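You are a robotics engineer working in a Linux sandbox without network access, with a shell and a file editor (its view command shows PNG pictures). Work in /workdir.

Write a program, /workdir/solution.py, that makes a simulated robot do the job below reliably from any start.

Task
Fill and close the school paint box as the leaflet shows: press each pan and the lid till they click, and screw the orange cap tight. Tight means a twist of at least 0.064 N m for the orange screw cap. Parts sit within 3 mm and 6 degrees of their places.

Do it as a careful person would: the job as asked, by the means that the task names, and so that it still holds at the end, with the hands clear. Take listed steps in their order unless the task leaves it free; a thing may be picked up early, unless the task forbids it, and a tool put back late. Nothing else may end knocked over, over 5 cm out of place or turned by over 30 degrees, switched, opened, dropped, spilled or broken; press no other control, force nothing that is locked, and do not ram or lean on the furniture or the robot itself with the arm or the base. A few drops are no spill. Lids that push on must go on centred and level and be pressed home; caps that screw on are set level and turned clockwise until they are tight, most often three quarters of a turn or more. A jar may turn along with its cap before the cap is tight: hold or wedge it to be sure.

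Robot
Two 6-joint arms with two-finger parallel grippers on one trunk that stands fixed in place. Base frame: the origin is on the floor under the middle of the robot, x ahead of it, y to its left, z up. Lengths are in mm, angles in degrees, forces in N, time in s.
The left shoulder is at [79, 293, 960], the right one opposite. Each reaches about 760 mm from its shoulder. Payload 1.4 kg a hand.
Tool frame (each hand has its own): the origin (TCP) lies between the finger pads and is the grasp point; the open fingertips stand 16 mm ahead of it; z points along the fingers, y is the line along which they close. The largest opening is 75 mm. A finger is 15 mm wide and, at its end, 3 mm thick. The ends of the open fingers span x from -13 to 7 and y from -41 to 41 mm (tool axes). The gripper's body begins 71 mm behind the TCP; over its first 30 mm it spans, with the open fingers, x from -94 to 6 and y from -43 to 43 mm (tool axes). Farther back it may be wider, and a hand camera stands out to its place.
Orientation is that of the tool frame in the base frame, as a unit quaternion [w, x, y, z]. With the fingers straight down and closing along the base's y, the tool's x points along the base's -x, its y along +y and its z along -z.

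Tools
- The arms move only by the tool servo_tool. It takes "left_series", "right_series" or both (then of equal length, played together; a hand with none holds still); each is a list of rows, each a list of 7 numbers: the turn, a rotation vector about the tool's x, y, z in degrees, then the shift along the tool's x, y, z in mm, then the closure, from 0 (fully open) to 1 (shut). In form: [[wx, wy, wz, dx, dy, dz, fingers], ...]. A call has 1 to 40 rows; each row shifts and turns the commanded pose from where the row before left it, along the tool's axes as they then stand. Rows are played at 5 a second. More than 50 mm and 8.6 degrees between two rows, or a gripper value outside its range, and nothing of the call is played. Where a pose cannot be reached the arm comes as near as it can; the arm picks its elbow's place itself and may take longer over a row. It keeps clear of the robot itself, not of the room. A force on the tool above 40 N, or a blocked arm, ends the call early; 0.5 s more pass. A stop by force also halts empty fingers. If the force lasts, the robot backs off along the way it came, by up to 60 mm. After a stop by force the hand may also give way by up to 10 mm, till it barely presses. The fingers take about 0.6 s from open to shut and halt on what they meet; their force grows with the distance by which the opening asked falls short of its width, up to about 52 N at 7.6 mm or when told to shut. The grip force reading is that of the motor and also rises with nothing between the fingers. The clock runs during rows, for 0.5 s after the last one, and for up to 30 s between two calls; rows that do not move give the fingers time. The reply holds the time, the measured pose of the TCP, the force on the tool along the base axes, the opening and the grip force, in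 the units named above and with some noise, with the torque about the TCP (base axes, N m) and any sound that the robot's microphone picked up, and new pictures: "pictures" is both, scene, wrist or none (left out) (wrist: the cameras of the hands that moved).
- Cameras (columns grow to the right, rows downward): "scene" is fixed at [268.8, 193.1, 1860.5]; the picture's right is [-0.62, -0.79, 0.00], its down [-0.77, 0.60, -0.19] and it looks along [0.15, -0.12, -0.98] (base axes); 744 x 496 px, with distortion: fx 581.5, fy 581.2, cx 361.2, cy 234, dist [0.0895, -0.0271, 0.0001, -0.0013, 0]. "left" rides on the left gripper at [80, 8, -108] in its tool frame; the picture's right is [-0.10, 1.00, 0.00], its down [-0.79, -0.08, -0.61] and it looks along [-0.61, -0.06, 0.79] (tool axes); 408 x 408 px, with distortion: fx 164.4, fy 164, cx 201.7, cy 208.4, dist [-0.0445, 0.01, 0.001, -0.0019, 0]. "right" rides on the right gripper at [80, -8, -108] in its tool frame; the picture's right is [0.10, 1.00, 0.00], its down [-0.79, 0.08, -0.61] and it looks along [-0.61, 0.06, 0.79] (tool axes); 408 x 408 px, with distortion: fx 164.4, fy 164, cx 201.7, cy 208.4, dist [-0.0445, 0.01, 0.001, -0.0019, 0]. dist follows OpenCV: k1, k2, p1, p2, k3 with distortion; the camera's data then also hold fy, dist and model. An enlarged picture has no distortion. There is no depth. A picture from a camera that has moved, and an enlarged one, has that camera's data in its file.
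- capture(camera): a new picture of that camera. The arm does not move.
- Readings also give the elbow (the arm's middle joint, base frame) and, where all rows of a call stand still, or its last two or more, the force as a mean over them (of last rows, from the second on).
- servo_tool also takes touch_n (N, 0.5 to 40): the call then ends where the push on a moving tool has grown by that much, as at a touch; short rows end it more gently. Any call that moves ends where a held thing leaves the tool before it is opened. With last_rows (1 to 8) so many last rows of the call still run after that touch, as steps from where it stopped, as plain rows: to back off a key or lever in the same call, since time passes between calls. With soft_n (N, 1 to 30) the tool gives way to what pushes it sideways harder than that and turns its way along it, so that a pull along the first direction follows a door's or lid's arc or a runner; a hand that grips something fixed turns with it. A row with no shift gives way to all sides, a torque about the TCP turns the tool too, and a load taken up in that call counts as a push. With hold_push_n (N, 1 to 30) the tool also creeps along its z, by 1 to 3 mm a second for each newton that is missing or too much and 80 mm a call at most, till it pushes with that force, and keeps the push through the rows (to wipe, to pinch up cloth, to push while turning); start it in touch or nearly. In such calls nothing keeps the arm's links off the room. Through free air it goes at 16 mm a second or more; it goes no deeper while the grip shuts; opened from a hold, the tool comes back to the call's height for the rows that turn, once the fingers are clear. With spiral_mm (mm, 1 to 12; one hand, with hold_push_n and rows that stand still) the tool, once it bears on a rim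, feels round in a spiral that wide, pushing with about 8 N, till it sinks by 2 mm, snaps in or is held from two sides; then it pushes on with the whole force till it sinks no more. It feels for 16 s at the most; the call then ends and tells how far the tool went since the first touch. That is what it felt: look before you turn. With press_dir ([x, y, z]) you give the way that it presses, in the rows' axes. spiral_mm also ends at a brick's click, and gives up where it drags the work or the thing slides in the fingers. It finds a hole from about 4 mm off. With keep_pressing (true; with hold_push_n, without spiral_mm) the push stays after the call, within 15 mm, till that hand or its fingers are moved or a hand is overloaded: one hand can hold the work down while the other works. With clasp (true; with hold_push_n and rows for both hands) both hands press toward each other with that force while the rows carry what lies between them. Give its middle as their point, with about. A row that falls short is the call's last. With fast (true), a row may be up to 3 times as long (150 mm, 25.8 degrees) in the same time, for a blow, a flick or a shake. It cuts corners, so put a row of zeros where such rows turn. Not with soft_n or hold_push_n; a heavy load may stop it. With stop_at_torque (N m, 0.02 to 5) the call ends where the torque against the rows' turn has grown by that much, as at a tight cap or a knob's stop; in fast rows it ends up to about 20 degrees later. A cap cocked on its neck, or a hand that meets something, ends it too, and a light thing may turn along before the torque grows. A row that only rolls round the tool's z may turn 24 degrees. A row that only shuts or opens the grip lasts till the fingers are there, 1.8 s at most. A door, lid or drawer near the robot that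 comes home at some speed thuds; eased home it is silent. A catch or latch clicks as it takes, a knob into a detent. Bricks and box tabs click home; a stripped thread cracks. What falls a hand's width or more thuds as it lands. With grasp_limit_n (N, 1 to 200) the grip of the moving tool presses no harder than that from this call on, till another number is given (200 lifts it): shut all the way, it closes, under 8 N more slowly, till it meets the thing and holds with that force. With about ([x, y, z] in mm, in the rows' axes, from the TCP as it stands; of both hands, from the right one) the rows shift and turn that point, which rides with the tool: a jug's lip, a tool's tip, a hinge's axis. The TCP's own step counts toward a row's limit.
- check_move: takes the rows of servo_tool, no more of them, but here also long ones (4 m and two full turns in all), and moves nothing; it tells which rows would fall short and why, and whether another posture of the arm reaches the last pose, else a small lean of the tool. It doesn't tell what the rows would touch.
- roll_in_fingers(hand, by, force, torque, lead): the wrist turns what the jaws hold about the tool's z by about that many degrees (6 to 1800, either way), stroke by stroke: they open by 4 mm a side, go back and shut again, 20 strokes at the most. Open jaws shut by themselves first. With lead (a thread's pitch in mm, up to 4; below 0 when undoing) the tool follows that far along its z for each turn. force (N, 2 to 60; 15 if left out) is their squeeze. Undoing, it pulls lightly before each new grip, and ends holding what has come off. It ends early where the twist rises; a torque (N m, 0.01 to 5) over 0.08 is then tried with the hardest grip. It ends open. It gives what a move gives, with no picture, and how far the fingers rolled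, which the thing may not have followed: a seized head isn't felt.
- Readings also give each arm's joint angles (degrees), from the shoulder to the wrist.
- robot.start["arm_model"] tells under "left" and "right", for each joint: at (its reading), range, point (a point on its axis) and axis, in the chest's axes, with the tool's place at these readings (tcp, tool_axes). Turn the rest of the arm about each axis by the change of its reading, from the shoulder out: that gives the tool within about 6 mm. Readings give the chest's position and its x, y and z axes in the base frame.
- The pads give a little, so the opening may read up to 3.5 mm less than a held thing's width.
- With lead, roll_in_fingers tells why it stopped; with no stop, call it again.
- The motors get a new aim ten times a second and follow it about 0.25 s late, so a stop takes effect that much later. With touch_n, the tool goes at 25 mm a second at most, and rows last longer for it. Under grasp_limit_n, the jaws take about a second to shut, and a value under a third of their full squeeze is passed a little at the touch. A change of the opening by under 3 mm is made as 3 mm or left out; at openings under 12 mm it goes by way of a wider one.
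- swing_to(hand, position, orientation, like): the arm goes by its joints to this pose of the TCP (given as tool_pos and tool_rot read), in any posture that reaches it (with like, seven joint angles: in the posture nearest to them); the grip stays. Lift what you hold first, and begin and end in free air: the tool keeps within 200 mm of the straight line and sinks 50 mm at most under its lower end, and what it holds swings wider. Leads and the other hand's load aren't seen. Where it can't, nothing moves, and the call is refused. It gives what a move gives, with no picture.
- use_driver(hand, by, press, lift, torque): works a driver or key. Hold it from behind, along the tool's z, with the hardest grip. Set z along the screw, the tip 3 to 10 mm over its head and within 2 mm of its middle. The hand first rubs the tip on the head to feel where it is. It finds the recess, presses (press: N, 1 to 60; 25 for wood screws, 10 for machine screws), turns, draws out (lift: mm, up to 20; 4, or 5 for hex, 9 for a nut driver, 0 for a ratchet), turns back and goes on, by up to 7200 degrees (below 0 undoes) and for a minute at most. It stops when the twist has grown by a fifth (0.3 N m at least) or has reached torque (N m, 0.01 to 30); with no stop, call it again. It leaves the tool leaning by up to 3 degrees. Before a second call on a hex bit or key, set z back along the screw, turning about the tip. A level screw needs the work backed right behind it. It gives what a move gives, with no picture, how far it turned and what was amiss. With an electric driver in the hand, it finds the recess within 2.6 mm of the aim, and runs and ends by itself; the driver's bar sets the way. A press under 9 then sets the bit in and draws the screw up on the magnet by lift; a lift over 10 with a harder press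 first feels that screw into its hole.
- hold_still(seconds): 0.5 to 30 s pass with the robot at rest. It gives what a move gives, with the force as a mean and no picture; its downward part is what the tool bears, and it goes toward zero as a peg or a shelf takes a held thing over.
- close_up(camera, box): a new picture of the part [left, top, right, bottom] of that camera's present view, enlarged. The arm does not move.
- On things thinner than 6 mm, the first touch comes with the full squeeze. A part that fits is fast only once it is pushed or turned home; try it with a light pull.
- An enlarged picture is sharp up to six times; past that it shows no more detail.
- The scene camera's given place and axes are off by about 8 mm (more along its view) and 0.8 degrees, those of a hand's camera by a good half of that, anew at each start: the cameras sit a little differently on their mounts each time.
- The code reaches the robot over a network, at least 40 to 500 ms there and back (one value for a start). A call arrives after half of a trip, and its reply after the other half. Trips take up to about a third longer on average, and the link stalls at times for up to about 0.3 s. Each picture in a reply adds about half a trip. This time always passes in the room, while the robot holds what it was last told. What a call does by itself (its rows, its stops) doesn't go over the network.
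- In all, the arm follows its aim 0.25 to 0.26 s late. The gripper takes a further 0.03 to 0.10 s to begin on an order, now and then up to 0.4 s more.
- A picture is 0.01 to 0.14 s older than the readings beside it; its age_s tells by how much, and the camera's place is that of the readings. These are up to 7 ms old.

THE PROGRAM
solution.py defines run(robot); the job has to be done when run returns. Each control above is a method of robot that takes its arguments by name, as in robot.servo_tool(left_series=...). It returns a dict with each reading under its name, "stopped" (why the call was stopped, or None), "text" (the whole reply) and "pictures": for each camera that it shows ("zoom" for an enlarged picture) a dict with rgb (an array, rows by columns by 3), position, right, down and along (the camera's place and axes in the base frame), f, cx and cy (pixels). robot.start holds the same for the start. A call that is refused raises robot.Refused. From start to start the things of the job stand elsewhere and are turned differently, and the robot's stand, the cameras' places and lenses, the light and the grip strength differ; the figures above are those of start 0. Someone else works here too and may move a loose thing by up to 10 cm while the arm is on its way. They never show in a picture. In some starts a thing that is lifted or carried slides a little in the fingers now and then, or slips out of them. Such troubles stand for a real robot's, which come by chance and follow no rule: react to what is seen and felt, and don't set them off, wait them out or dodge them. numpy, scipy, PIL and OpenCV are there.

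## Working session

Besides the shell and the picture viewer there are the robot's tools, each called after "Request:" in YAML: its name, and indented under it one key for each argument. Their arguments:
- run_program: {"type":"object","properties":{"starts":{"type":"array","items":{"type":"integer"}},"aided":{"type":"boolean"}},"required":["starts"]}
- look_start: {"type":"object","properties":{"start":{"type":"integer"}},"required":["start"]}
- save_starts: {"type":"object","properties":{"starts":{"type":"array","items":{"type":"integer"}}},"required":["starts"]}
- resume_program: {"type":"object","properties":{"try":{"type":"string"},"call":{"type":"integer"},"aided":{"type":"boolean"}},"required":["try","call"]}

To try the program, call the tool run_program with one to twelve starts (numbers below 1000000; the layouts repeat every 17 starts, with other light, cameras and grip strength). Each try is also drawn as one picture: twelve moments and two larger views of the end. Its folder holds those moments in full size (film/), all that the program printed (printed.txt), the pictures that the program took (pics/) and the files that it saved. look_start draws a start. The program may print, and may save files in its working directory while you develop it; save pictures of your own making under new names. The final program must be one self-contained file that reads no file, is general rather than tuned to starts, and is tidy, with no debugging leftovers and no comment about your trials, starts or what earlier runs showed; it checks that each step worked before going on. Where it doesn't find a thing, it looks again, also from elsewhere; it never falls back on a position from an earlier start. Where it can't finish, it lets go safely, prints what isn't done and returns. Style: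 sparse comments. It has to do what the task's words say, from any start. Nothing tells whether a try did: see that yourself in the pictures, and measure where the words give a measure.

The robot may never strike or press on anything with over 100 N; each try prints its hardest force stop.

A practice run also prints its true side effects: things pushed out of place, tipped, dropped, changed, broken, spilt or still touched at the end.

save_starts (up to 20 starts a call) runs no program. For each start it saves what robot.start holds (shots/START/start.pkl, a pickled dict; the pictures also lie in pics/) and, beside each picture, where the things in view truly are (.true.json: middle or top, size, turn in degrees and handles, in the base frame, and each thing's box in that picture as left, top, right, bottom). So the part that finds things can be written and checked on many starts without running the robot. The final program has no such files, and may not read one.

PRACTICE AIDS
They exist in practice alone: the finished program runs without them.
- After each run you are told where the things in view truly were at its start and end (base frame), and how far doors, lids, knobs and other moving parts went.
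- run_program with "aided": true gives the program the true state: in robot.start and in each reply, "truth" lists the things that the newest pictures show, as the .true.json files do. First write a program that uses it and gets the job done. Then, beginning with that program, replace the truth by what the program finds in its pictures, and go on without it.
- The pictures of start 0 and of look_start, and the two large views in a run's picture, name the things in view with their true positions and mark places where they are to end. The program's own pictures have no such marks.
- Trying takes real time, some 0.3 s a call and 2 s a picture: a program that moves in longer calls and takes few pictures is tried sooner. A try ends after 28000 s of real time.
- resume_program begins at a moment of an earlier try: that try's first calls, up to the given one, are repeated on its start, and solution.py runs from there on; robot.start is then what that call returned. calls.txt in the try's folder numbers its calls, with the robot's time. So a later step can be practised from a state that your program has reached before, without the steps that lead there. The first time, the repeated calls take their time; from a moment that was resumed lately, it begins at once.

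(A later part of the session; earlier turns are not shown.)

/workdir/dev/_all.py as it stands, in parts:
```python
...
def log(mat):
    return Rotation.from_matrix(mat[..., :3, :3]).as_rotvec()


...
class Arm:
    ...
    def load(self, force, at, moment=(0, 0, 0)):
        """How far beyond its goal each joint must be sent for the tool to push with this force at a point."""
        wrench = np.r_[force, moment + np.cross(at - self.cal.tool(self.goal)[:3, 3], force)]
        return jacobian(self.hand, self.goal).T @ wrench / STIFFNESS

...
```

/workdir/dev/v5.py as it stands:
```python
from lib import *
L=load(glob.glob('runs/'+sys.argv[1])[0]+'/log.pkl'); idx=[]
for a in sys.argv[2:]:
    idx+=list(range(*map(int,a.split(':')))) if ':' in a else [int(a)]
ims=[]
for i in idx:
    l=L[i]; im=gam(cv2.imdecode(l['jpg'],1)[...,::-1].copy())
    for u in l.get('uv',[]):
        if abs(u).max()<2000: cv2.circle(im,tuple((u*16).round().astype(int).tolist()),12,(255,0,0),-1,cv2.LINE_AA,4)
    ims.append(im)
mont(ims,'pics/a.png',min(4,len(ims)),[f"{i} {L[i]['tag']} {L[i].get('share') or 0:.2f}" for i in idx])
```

View /workdir/pics/a.png

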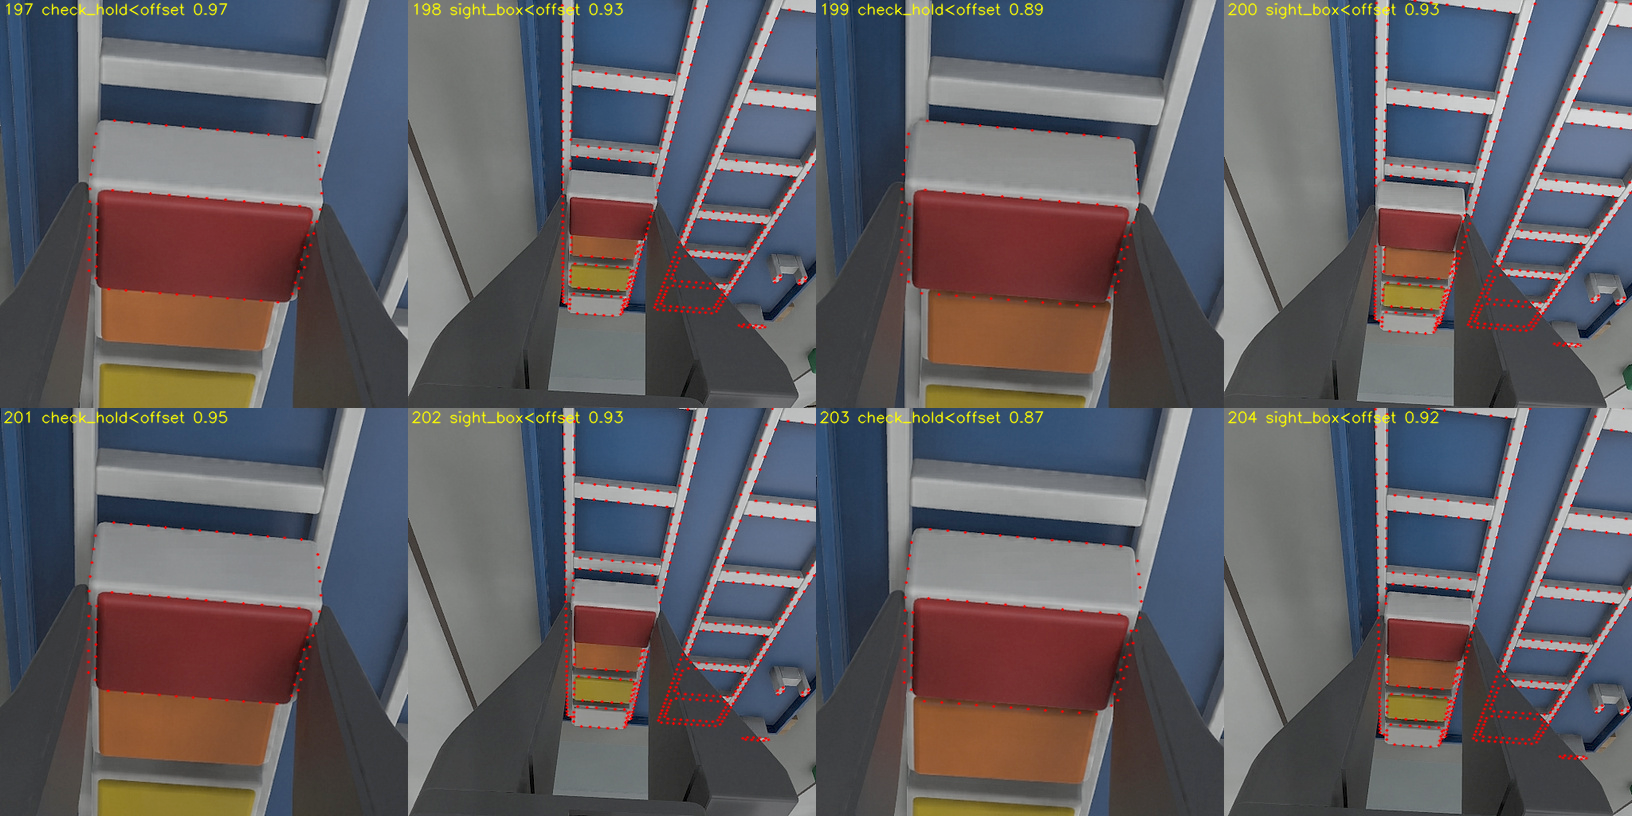

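```bash
cd /workdir && grep -l spiral dev/*.py; grep -n "spiral\|hold_push" dev/*.py | cut -c1-220; grep -c spiral runs/*/calls.txt; head -c 1500 runs/021_start15/calls.txt; ls runs/021_start15; ls runs/021_start15/pics | wc -l; du -sh runs; df -h /workdir | tail -1; grep -v "take<\|box \|check_hold" runs/021_start5/trace.txt | sed -n '/^\[994/,$p' | cut -c1-150 | head -40
```

```text
runs/002_start0/calls.txt:0
runs/003_start0/calls.txt:0
runs/004_start5/calls.txt:0
runs/005_start12/calls.txt:0
runs/005_start20/calls.txt:0
runs/005_start3/calls.txt:0
runs/006_start15/calls.txt:0
runs/007_start13/calls.txt:0
runs/007_start16/calls.txt:0
runs/007_start9/calls.txt:0
runs/008_start11/calls.txt:0
runs/008_start2/calls.txt:0
runs/008_start4/calls.txt:0
runs/009_start15/calls.txt:0
runs/010_start15/calls.txt:0
runs/011_start15/calls.txt:0
runs/012_start15/calls.txt:0
runs/013_start15/calls.txt:0
runs/014_start15/calls.txt:0
runs/015_start15/calls.txt:0
runs/016_start15/calls.txt:0
runs/017_start15/calls.txt:0
runs/018_start15/calls.txt:0
runs/019_start11/calls.txt:0
runs/019_start13/calls.txt:0
runs/019_start14/calls.txt:0
runs/019_start5/calls.txt:0
runs/020_start0/calls.txt:0
runs/020_start1/calls.txt:0
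runs/020_start10/calls.txt:0
runs/020_start11/calls.txt:0
runs/020_start12/calls.txt:0
runs/020_start2/calls.txt:0
runs/020_start3/calls.txt:0
runs/020_start4/calls.txt:0
runs/020_start7/calls.txt:0
runs/021_start15/calls.txt:0
runs/021_start5/calls.txt:0
1 0.8 s swing_to
2 4.9 s servo_tool
3 5.0 s close_up
4 5.8 s swing_to
5 8.2 s servo_tool
6 8.2 s close_up
7 11.4 s servo_tool
8 11.5 s close_up
9 11.6 s close_up
10 13.7 s servo_tool
11 13.7 s close_up
12 16.4 s servo_tool
13 16.4 s close_up
14 19.5 s servo_tool
15 19.6 s close_up
16 23.1 s servo_tool
17 23.1 s close_up
18 25.4 s servo_tool
19 25.4 s close_up
20 29.7 s servo_tool
21 34.5 s servo_tool
22 34.5 s close_up
23 37.9 s servo_tool
24 37.9 s close_up
25 41.8 s servo_tool
26 41.9 s close_up
27 45.1 s servo_tool
28 45.2 s close_up
29 48.6 s servo_tool
30 48.7 s close_up
31 52.6 s servo_tool
32 54.3 s servo_tool
33 54.4 s close_up
34 56.6 s servo_tool
35 56.6 s close_up
36 58.9 s servo_tool
37 58.9 s close_up
38 59.1 s close_up
39 61.1 s servo_tool
40 61.1 s close_up
41 61.3 s close_up
42 63.5 s servo_tool
43 63.5 s close_up
44 63.7 s close_up
45 65.9 s servo_tool
46 66.0 s close_up
47 66.1 s close_up
48 69.7 s servo_tool
49 73.1 s servo_tool
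50 73.1 s close_up
51 73.3 s close_up
52 75.5 s servo_tool
53 75.5 s close_up
54 75.7 s close_up
55 77.9 s servo_tool
56 77.9 s close_up
57 78.1 s close_up
58 80.1 s servo_tool
59 80.1 s close_up
60 80.2 s close_up
61 82.5 s servo_tool
62 82.5 s close_up
63 84.7 s servo_tool
64 84.8 s close_up
65 88.1 s servo_tool
66 90.7 s servo_tool
67 90.7 s close_up
68 95.1 s servo_tool
69 95.2 s close_up
70 97.8 s servo_tool
71 97.8 s close_up
72 100.7 s servo_tool
73 100.7 s close_up
74 105.2 s servo_tool
75 109.0 s servo_tool
76 109.0 s closecalls.txt
film
film.png
log.pkl
pics
printed.txt
solution.py
trace.txt
570
1.4G	runs
/dev/vda        252G  3.2G   78G   4% /
[994|265]   offset [ -2.2  -2.7 -19.7   1.5   1.6  -0.8] F [ 0.6 -1.   6.2]
[997|265] ** SETBACK the part has slid in the fingers ['insert', 'deliver', 'fit_in', 'carry_out']
[999|265]  put_down [-105.  -95.   13.] tilt 33 up [ 0.6 -0.   0.8]
[1009|266]   let_go 48.0 [-0.3  0.7  2. ] [ 7. 10.  0.]
[1013|266]  look_again pan [-104.6  -95.    14. ]
[1024|268]   identify [-104.6  -95.     6. ] ('pan', 0.47, array([-87.1, -90.5,   5.1]), 92)
[1024|268] plan left at [-87.1 -90.5   5.1] w 32.0 tilt 32 cost 12.7 g [19.9  0.   5. ]
[1051|271]   let_go 39.0 [-0.4 -1.2 -0.9] [-3. -3. -1.]
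[1053|271] ** SETBACK the fingers missed the part ['take', 'fit_in', 'carry_out', 'run']
[1055|271]  look_again pan [-87.1 -90.5   5.1]
[1061|273]   identify [-87.1 -90.5   6. ] ('pan', 0.7, array([-86.4, -81.7,  12.6]), 34)
[1061|273] plan left at [-86.4 -81.7  12.6] w 32.0 tilt 34 cost 3.5 g [-0.   0.  16.4]
[1079|277]  taken 31.2 paint [38. 18. 36.]
[1079|277]  insert tilt 1
[1088|281]   offset [ -1.5  -6.4 -11.7   3.7   0.5  -0.4] F [ 0.3 -0.4 -1.1]
[1090|283]   offset [ -3.4  -6.4 -13.7   2.5   0.6  -0.6] F [-2.1  1.6 -0.6]
[1091|285]   offset [ -2.2  -2.5 -10.3   0.6   0.4  -0.2] F [-1.5  2.   1.7]
[1093|287]   offset [ -1.8  -2.3 -10.6  -0.    0.9  -0.3] F [-1.8  1.6  4. ]
[1099|289]   offset [ -1.7  -1.3 -20.9  -1.    1.    0.2] F [-2.9  2.6 11.6]
[1101|289] ** SETBACK the part has slid in the fingers ['insert', 'deliver', 'fit_in', 'carry_out']
[1103|289]  put_down [-105.   -95.    12.7] tilt 33 up [ 0.6 -0.   0.8]
[1114|290]   let_go 39.0 [-2.8  4.8 26.7] [32.  6.  5.]
[1118|290]  look_again pan [-104.4  -96.    28.1]
[1129|292]   identify [-104.4  -96.     6. ] ('pan', 0.95, array([-90.7, -92.1,   9.6]), 0)
[1129|292] plan left at [-90.7 -92.1   9.6] w 32.0 tilt 0 cost 3.3 g [-0.   0.  16.4]
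[1158|296]  taken 31.1 paint [33. 19. 49.]
[1158|296]  insert tilt 1
[1167|300]   offset [ -1.1  -5.  -10.2   3.2  -0.4   0.2] F [-1.4  0.3 -1.3]
[1169|302]   offset [ -1.5  -7.8 -15.2   3.2   0.6  -0.4] F [ 4.6 -3.7 -0.1]
[1171|304]   offset [ -1.6  -3.2 -11.4   0.7   0.6  -0.5] F [-1.7  2.9  2.5]
[1173|306]   offset [ -1.5  -2.5 -11.7  -0.6   0.7  -0.1] F [0.3 0.9 5.5]
[1179|308]   offset [ -1.4  -1.9 -21.7  -0.8   0.3   0.3] F [ 0.1 -0.2 12.2]
[1181|308] ** SETBACK the part has slid in the fingers ['insert', 'deliver', 'fit_in', 'carry_out']
[1182|308]  put_down [-105.   -95.    12.7] tilt 33 up [0.6 0.  0.8]
[1194|309]   let_go 48.0 [-0.7  1.4 13.4] [16. 12.  4.]
[1198|309]  look_again pan [-103.8  -96.5   23. ]
[1208|311]   identify [-103.8  -96.5    6. ] ('pan', 0.92, array([-95.2, -93.5,   9. ]), 1)
[1208|311] plan left at [-95.2 -93.5   9. ] w 32.0 tilt 8 cost 4.0 g [-1.5  0.  17.8]
[1232|315]  taken 31.1 paint [41. 24. 65.]
[1232|315]  insert tilt 8
```

```bash
cd /workdir && cat dev/xbase.py | cut -c1-200; cat dev/x4.py | cut -c1-200
```

```text
import pickle,time
np.set_printoptions(precision=2,suppress=True,linewidth=200)
LOG=[]
def dg(s): return np.r_[s[:3],s[3:]/DEG]
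def keep(v,tag,**kw):
    LOG.append(dict(tag=tag,rgb=v.pic['rgb'],f=v.f,centre=v.centre,cam=v.cam,tool=v.tool,opening=v.opening,hand=v.arm.hand,**kw)); return v
_init=View.__init__
def _i(self,pic,cam): _init(self,pic,cam); self.pic=pic
View.__init__=_i
def save(): pickle.dump(LOG,open('log.pkl','wb'))
def extra(r): return [l for l in r['text'].split('\n') if not l.startswith(('time','left_','right_','chest','left joints','right joints'))]
box_model=lambda v,T: BOX_EDGES
def boot(robot,views=((0,0),(50,-10),(-50,-10),(0,30))):
    T={t['name']:t for t in robot.start['truth']}
    O=np.array(T['paint brush']['centre'])+[75,-280,-12]
    arms={h:Arm(robot,h,pose(None,O)) for h in HANDS}
    ter=Terrain(); ter.add(corners((-250,-600,0),(160,600,35))); ter.add(corners((155,-200,0),(260,200,150))); ter=ter.widened(10)
    def park(a): a.travel(inv(a.cal.box)@pose(facing(SIDE[a.hand]*40,10),(230,SIDE[a.hand]*500,900)),ter)
    for a in arms.values(): park(a); a.find_fingers()
    for a in arms.values():
        for yaw,tilt in views:
            tools,sight,far=a.vantages(np.zeros(3),230,ter,15)
            k=np.argmin(norm(log(tools[:,:3,:3]@facing(yaw-SIDE[a.hand]*25,tilt).T)))
            a.travel(tools[k],ter)
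            v=a.look(corners((-60,-110,10),(60,110,10)),5); ok=a.find_box(v,box_model); ok or (print('box not found',v.fit.share),keep(v,'boot',edges=BOX_EDGES.points))
        park(a)
    return T,O,arms,ter,park
_play=Arm.play
def _p(self,qs,opening=None,**o):
    r=_play(self,qs,opening,**o)
    ex=[l for l in self.heard.split('\n') if not l.startswith(('time','left_','right_','chest','left joints','right joints'))]
    if r or 'heard' in self.heard: print('  !!',self.hand,[e[:70] for e in ex])
    return r
Arm.play=_p
PANS="white yellow orange red pink purple blue teal green brown grey black".split()
def box_terrain():
    t=Terrain(); t.add(corners((*BOARD[0],0),(*BOARD[1],0))); t.add(corners((155,-200,0),(260,200,250)))
    t.add(corners((-75,-120,0),(75,120,10)))
    for sx in(-1,1):
        t.add(corners((sx*72,-120,0),(sx*75,120,12))); t.add(corners((-75,sx*117,0),(75,sx*120,12)))
    for c,s,k in box_tops():
        if k>0: t.add(corners(np.r_[c[:2]-s/2,0],np.r_[c[:2]+s/2,c[2]]))
    return t
def tpose(t,O): return pose(rot(Z,t['yaw']*DEG),np.array(t['centre'])-O+[0,0,.5])

def feas(a,G,T,ter,extra):
    tools=T@G.tools; cost=np.full(len(tools),np.inf)
    k=np.where(tools[:,2,2]<-.45)[0]; q,m=a.room(tools[k]); k,m=k[m>0],m[m>0]
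    for w in np.unique(G.widths[k]):
        s=G.widths[k]==w; c=ter.clearance(apply(tools[k[s]],hand_points(w+extra)))
        cost[k[s]]=np.where(c>1,np.exp(-(c-1)/1.5)*2+np.exp(-m[s]/5)*2+(1+tools[k[s],2,2])*2,np.inf)
    return cost
def up(T,h): return moved(T,Z*h)
def F(a): return np.array(a.reply[a.hand+'_wrist_force'])
def direct(a,sh,P,goal,t,t2=None):
    G=Grasps(sh); c0=np.array([feas(a,G,P@pose(s),t.widened(3),12) for s in sh.turns]); c1=np.array([feas(a,G,goal@pose(s),t2 or t,3) for s in sh.turns])
    c=c0.min(0)+c1.min(0)+G.costs; k=c.argmin(); g=G.tools[k]; goal=goal@pose(sh.turns[c1[:,k].argmin()])
    print('==',sh.name,a.hand,'w',G.widths[k],'cost',round(c[k],2),round(G.costs[k],2),'tilt',round(np.arccos(-(goal@g)[2,2])/DEG),'g',g[:3,3],'t',a.reply['time'])
    assert np.isfinite(c[k])
    return P@pose(sh.turns[c0[:,k].argmin()]),g,G.widths[k],goal
def pick(a,sh,P,g,w,t,force=30,rad=32):
    a.travel(up(P@g,30),t.widened(8),opening=w+12)
    for tag,h in (('pre',12),('near',0)):
        v=keep(a.look(apply(P,sh.corners),8),tag)
        f=Fit(sh.edges,[v],P,sigmas((5,5,1.5),(1,1,5)),(6,4,3,2,1,.7)); print(' ',tag,round(f.share,2),dg(gap(P,f.pose)),'miss',dg(gap(a.tool,a.cal.tool(a.goal))))
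        P=f.pose; a.slide(up(P@g,h),pace=10); a.settle()
    a.grip(0,grasp_limit_n=force); H=inv(a.tool)@P; print('  grip',a.opening,a.reply[a.hand+'_gripper_force'])
    a.slide(up(a.cal.tool(a.goal),35)); return inhand(a,sh,H,'hand')
def inhand(a,sh,H,tag,sd=sigmas(2,4)):
    v=keep(a.look(apply(a.tool@H,sh.corners),6),tag); v.cam=a.cal.mount()
    f=Fit(sh.edges,[v],H,sd,(4,3,2,1,.7)); print(' ',tag,round(f.share,2),f.count,dg(gap(H,f.pose)),'sd',np.sqrt(np.diag(f.spread))[:3]); LOG[-1]['edges']=sh.edges(v,f.pose).placed(v.tool@f.pose).poin
def where(a,sh,H,goal,tag,placed=(),rad=75):
    def model(v,Tb):
        e=BOX_EDGES; hid=sh.hides(v.tool@H,v.eye,e.points)
        for s,p in placed: hid|=s.hides(p,v.eye,e.points)
        return e[~hid]
    v=a.look(goal[:3,3],rad); ok=a.find_box(v,model); keep(v,tag,edges=np.r_[model(v,0).points,sh.edges(v,v.tool@H).placed(v.tool@H).points])
    e=gap(v.tool@H,goal); print(' ',tag,ok,round(v.fit.share,2),v.fit.count,'corr',dg(gap(a.tool,v.tool))[:3],'err',dg(e),'F',F(a)); return v,e
def wobble(a,depth,radius,rows=12,twist=0):
    T=a.cal.tool(a.goal); k=np.arange(1,rows+1); r=radius*np.minimum(1,(rows-k)/2)
    ts=np.array([moved(T,[ri*np.cos(1.6*i),ri*np.sin(1.6*i),-depth*i/rows,0,0,twist*DEG*ri/radius*np.sin(1.1*i)]) for i,ri in zip(k,r)])
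    return a.follow(a.cal.joints(ts)[0])
def release(a,w):
    a.goal=a.q; a.trim=a.load(-1.5*Z,a.tool[:3,3]); a.follow([a.goal],rest=0); a.grip(w,2); print('  open',a.opening); a.trim=0*a.trim; a.slide(up(a.cal.tool(a.goal),30),pace=10)
def put(a,sh,H,goal,w,t,drop,placed=(),force=3,rad=75):
    a.travel(up(goal,25)@inv(H),t.widened(8),apply(H,sh.corners),above=20)
    H=inhand(a,sh,H,'hand2',sigmas(1,2)); where(a,sh,H,goal,'high',placed,rad)
    a.slide(up(goal,drop+3)@inv(H),pace=10); a.settle()
    for it in range(3):
        v,e=where(a,sh,H,goal,'low',placed,rad)
        if norm(e[:2])<.7: break
        a.nudge(.7*gap(v.tool,up(goal,drop+3)@inv(H))); a.follow([a.goal])
    wobble(a,drop+3+force*2,1.2,14,.6); H=inhand(a,sh,H,'hand3'); where(a,sh,H,goal,'in',placed,rad); return H
def stash(name,**kw):
    for a in kw['arms'].values(): a.robot0=a.robot; a.robot=None
    st={h:{k:(v.__dict__ if k=='cal' else v) for k,v in a.__dict__.items() if k not in('robot0','reply')} for h,a in kw['arms'].items()}
    lens={h:{k:v for k,v in p.items() if k!='rgb'} for h,p in a.robot0.start['pictures'].items()}
    pickle.dump((st,lens,{k:v for k,v in kw.items() if k!='arms'}),open(name,'wb'))
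    for a in kw['arms'].values(): a.robot=a.robot0
    print('stash at',a.robot.hold_still(seconds=.5)['time'])
def unstash(robot,name):
    st,lens,kw=pickle.load(open(name,'rb')); arms={}; robot.start['pictures']=lens
    for h,d in st.items():
        a=arms[h]=Arm.__new__(Arm); a.__dict__.update(d); a.cal=Calibration.__new__(Calibration); a.cal.__dict__.update(d['cal']); a.robot=robot; a.note(robot.start)
    return arms,kw
def run(robot):
    T,O,arms,ter0,park=boot(robot,((0,0),(50,-10),(-50,-10),(0,30),(30,20),(-30,20)))
    a=arms['left']; t=box_terrain(); lid=pose(None,(41,287,17.5)); t.add(apply(lid,LID.corners)); tt=t.copy(); tt.add(corners((-250,-600,0),(160,600,30))); tt.add(corners((30,250,0),(50,320,48)))
    v=a.robot.start['pictures']['scene']; rgb=v['rgb'].astype(float); sv=View(v,inv(a.cal.box)@camera_pose(v))
    for tag,p in (('cap',np.array([-115,-25,5.])),('handle',np.array([41,287,41.]))):
        used=[]
        for k in range(4):
            tools,sight,far=a.vantages(p,180,tt.widened(8),20,10); c=sight[:,2]*1.0+far/400
            for u in used: c=c+2*np.exp(-(norm(sight-u)/.5)**2)
            i=np.argmin(c); used.append(sight[i]); a.travel(tools[i],tt); keep(a.look(p,45),tag,truth=None,O=O)
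    P,g,w,goal=direct(a,LID,lid,pose(None,(0,0,5+17.5)),t,(lambda t:(t.add(apply(pose(None,(0,0,22.5)),LID.corners)),t)[1])(t.copy()))
    H=pick(a,LID,P,g,w,tt,50); H=inhand(a,LID,H,'hand')
    a.travel(up(goal,25)@inv(H),box_terrain().widened(8),apply(H,LID.corners),above=20)
    H=inhand(a,LID,H,'hand2'); where(a,LID,H,goal,'high',rad=150)
    a.slide(up(goal,10)@inv(H),pace=10); a.settle()
    for it in range(3):
        v,e=where(a,LID,H,goal,'low',rad=150)
        if norm(e[:2])<.6 and abs(e[5])<.3*DEG: break
        a.nudge(.7*gap(v.tool,up(goal,10)@inv(H))); a.follow([a.goal])
    wobble(a,14,1.2,16,.6); H=inhand(a,LID,H,'hand3'); where(a,LID,H,goal,'in',rad=150)
    base=a.trim.copy()
    for force in (4,8,12,16,20,24,27):
        a.trim=base+a.load(-force*Z,goal[:3,3]); r=a.follow([a.goal]); print('   push',force,F(a),dg(gap(a.tool@H,goal)))
        if r or 'snap' in a.heard: break
    a.trim=base; a.follow([a.goal]); H=inhand(a,LID,H,'hand4'); where(a,LID,H,goal,'pressed',rad=150)
    release(a,w+10); keep(a.look(),'after'); park(a); save()
```

```bash
cd /workdir && python dev/v5.py 021_start5 227 228 229 259 260 261 262 263 264 279 280 288 && grep -v "take<\|box \|check_hold" runs/021_start5/trace.txt | sed -n '/^\[1232/,$p' | cut -c1-130 | grep -v offset | head -50; grep -h "meet the" runs/021_start*/trace.txt | cut -c1-250 | head -3
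```

```text
[1232|315]  taken 31.1 paint [41. 24. 65.]
[1232|315]  insert tilt 8
[1249|323] ** SETBACK the part has slid in the fingers ['insert', 'deliver', 'fit_in', 'carry_out']
[1250|323]  put_down [-105.   -95.    12.6] tilt 29 up [0.6 0.  0.8]
[1259|324]   let_go 48.0 [-1.4  1.6  5.8] [ 0. 15.  2.]
[1263|324]  look_again pan [-105.2  -95.6   18.3]
[1274|326]   identify [-105.2  -95.6    6. ] ('pan', 0.74, array([-95.1, -92.6,   8.8]), 2)
[1274|326] plan left at [-95.1 -92.6   8.8] w 32.0 tilt 2 cost 4.5 g [-0.   0.  16.4]
[1303|330]  taken 31.1 paint [34. 20. 52.]
[1303|330]  insert tilt 1
[1324|342] ** SETBACK the part has slid in the fingers ['insert', 'deliver', 'fit_in', 'carry_out']
[1326|342]  put_down [-105.   -95.    10.1] tilt 12 up [ 0.3 -0.   1. ]
[1333|343]   let_go 48.0 [ 0.1 -0.3  2.7] [-3. -1. -1.]
[1337|343]  look_again pan [-104.2  -96.4    9.1]
[1350|345]   identify [-104.2  -96.4    6. ] ('pan', 0.99, array([-104.9,  -97.4,    9.2]), 1)
[1350|345] plan left at [-104.9  -97.4    9.2] w 32.0 tilt 1 cost 2.6 g [-0.   0.  16.4]
[1373|349]  taken 31.1 paint [39. 22. 58.]
[1373|349]  insert tilt 0
[1394|361]   !! left ['follow', 'press', 'insert'] ['heard: snap']
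[1394|361]   pressed clicks 5 [-0.8  0.  17.5] [  3. -12.  -2.]
[1394|361]   let_go 35.5 [-0.8  0.  17.5] [  3. -12.  -2.]
[1398|361] ===== blue pan cpu 60
[1398|361] plan left at [-188.9 -290.    -4.2] w 22.0 tilt 16 cost 3.1 g [ 0.   3.  17.5]
[1402|362] ** SETBACK the part is not where it was ['take', 'fit_in', 'carry_out', 'run']
[1405|362] **   !! left ['follow', 'slide', 'recover'] ['stopped in row 7 (left hand): the held thing left the tool; the commanded
[1405|362]  look_again pan [-188.9 -290.    -4.2]
[1418|364]   identify [-188.9 -290.     6. ] ('well', 0.65, array([-192.2, -286. ,   32.7]), 121)
[1418|364]  scan 1 ['pan']
[1426|367]   identify [-100.2 -210.     5. ] ('pan', 0.65, array([-106.4, -211.2,   26.1]), 14)
[1426|367] plan right at [ -84.2 -411.9    7.2] w 22.0 tilt 1 cost 6.4 g [ 0.   0.  13.4]
[1448|371]  taken 21.2 paint [14. 52. 56.]
[1448|371]  put_down [-105.   -95.     9.5] tilt 8 up [-0.  -0.1  1. ]
[1458|372]   let_go 38.0 [-2.5 -1.  14. ] [-15.  10.  -2.]
[1462|372]  look_again pan [-105.   -93.7   19.8]
[1468|374]   identify [-105.   -93.7    6. ] ('pan', 0.95, array([-102.3,  -93. ,   17.3]), 36)
[1468|374] plan left at [-102.3  -93.    17.3] w 22.0 tilt 29 cost 3.6 g [ 0.   1.5 17.8]
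[1488|378]  taken 21.1 paint [11. 44. 42.]
[1488|378]  insert tilt 8
[1508|384]   pressed clicks 5 [-0.1  0.5 24. ] [  1. -10.  -1.]
[1508|384]   let_go 25.5 [-0.1  0.5 24. ] [  1. -10.  -1.]
[1512|384] ===== teal pan cpu 65
[1512|384] plan left at [-141.7 -274.3    8.1] w 22.0 tilt 0 cost 4.8 g [ 0.   0.  17.9]
[1520|385] **   !! left ['follow', 'slide', 'take'] ['left hand out of reach, approached as far as the arm can: row 3 (row 3: join
[1520|385] ** SETBACK out of reach ['play', 'follow', 'slide', 'take']
[1522|385]  look_again pan [-141.7 -274.3    8.1]
[1536|387]   identify [-141.7 -274.3    6. ] ('pan', 0.67, array([-137.2, -280.9,   30.5]), 88)
[1536|387] plan left at [-137.2 -280.9   30.5] w 32.0 tilt 51 cost 8.4 g [ 7.   0.  12.5]
[1550|388] ** SETBACK the part is not where it was ['take', 'fit_in', 'carry_out', 'run']
[1552|388]  look_again pan [-137.2 -280.9   30.5]
[1564|390]   identify [-137.2 -280.9    6. ] ('well', 0.82, array([-130.8, -268. ,   28.1]), 178)
[529|159] **   !! right ['follow', 'slide', 'put_down'] ["right hand out of reach, approached as far as the arm can: row 2 (row 2: the arm would meet the robot's body; "]
[247|70] **   !! left ['follow', 'travel', 'take'] ["left hand out of reach, approached as far as the arm can: row 24 (row 24: the arm would meet the robot's body;"]
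[273|72] **   !! left ['follow', 'travel', 'take'] ["left hand out of reach, approached as far as the arm can: row 25 (row 25: the arm would meet the robot's body;"]
```

View /workdir/pics/a.png

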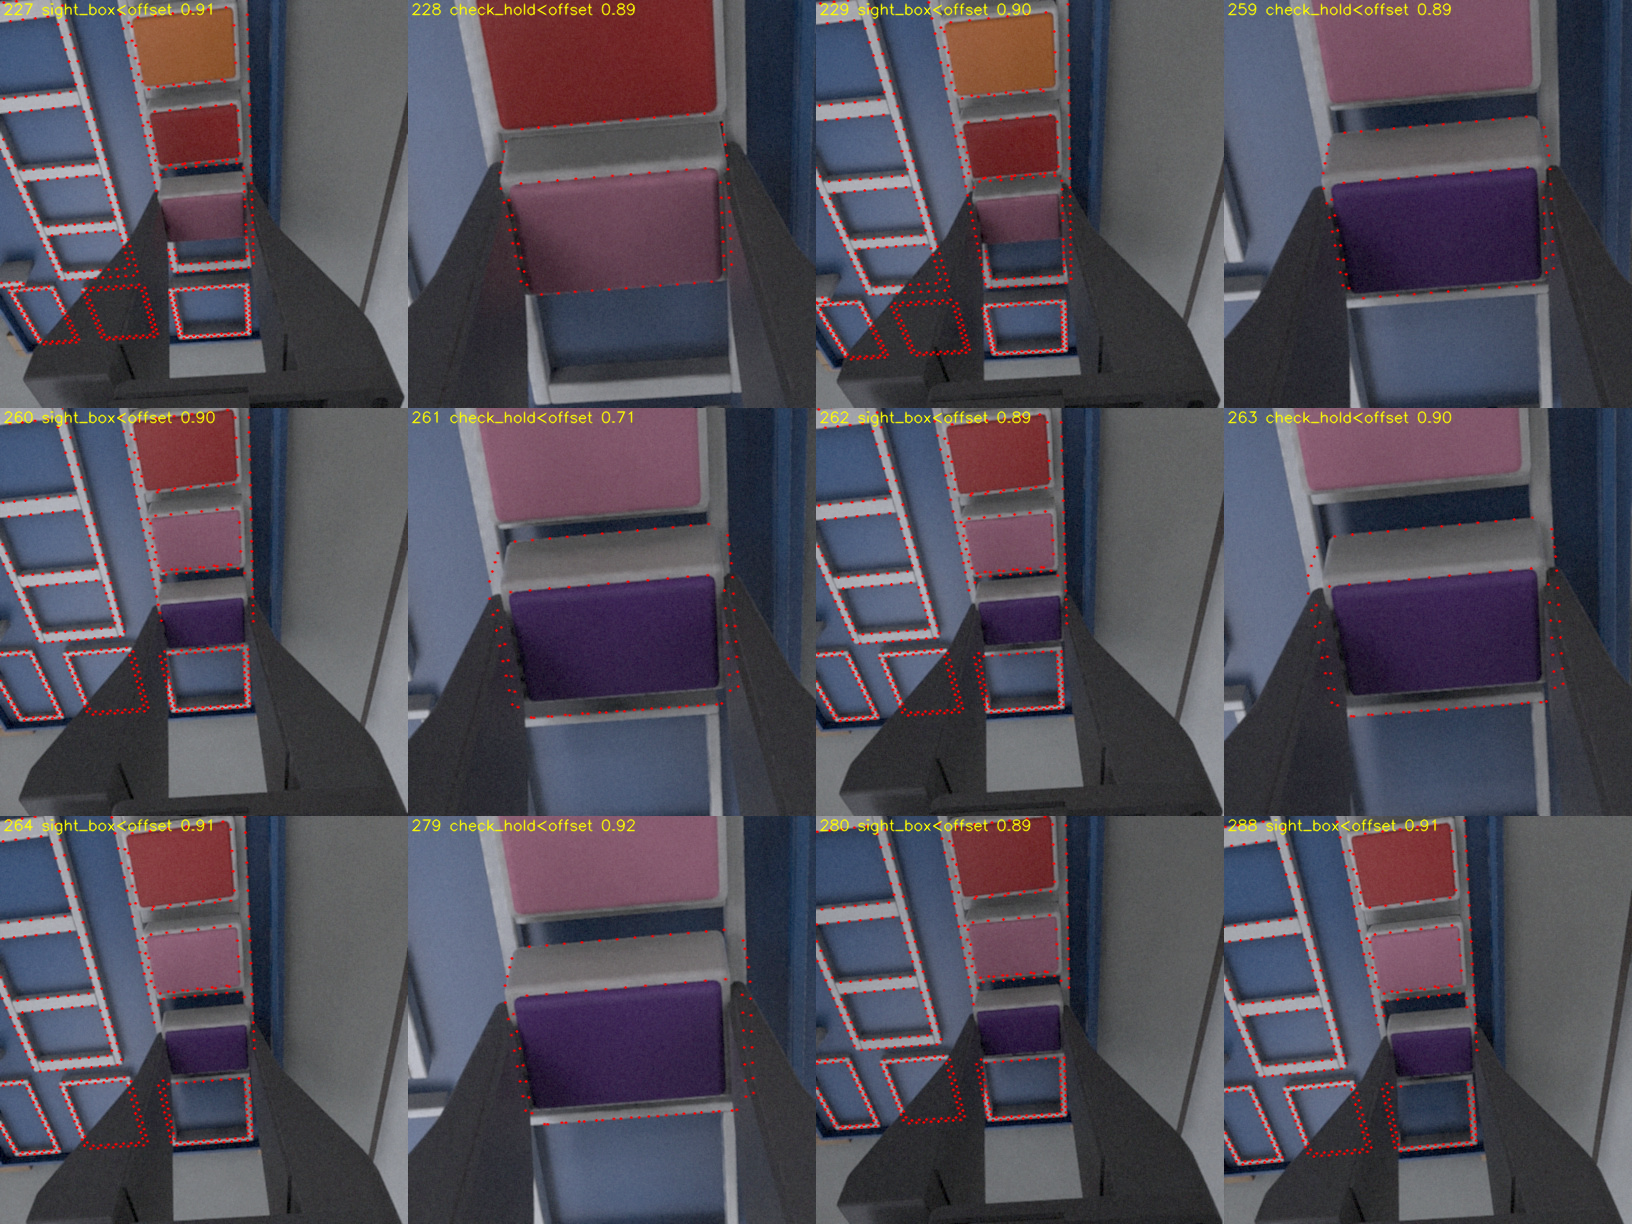

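```bash
cd /workdir && python dev/v5.py 021_start5 359 360 361 362 && sed -n '/^\[1389/,/^\[1418/p' runs/021_start5/trace.txt | cut -c1-200; grep -n " 139[0-9]\.\| 140[0-5]\." runs/021_start5/calls.txt; python - <<'E'
import pickle
L=pickle.load(open('runs/021_start5/log.pkl','rb'))
for i in range(357,364): print(i,L[i]['tag'],L[i]['opening'],L[i]['time'])
E
```

```text
999:999 1390.2 s servo_tool
1000:1000 1390.5 s close_up
1001:1001 1390.8 s close_up
1002:1002 1392.1 s servo_tool
1003:1003 1393.3 s servo_tool
1004:1004 1394.4 s servo_tool
1005:1005 1395.5 s servo_tool
1006:1006 1396.7 s servo_tool
1007:1007 1398.3 s servo_tool
1008:1008 1401.6 s servo_tool
1009:1009 1401.9 s close_up
1010:1010 1402.9 s servo_tool
1011:1011 1404.9 s servo_tool
1012:1012 1405.8 s swing_to
357 check_hold<offset 31.1 1384.5
358 sight_box<offset 31.1 1384.5
359 check_hold<offset 31.1 1390.2
360 sight_box<offset 31.1 1390.2
361 take<fit_in 38.8 1401.6
362 two_views<inspect 74.9 1415.0
363 two_views<inspect 74.9 1417.5
```

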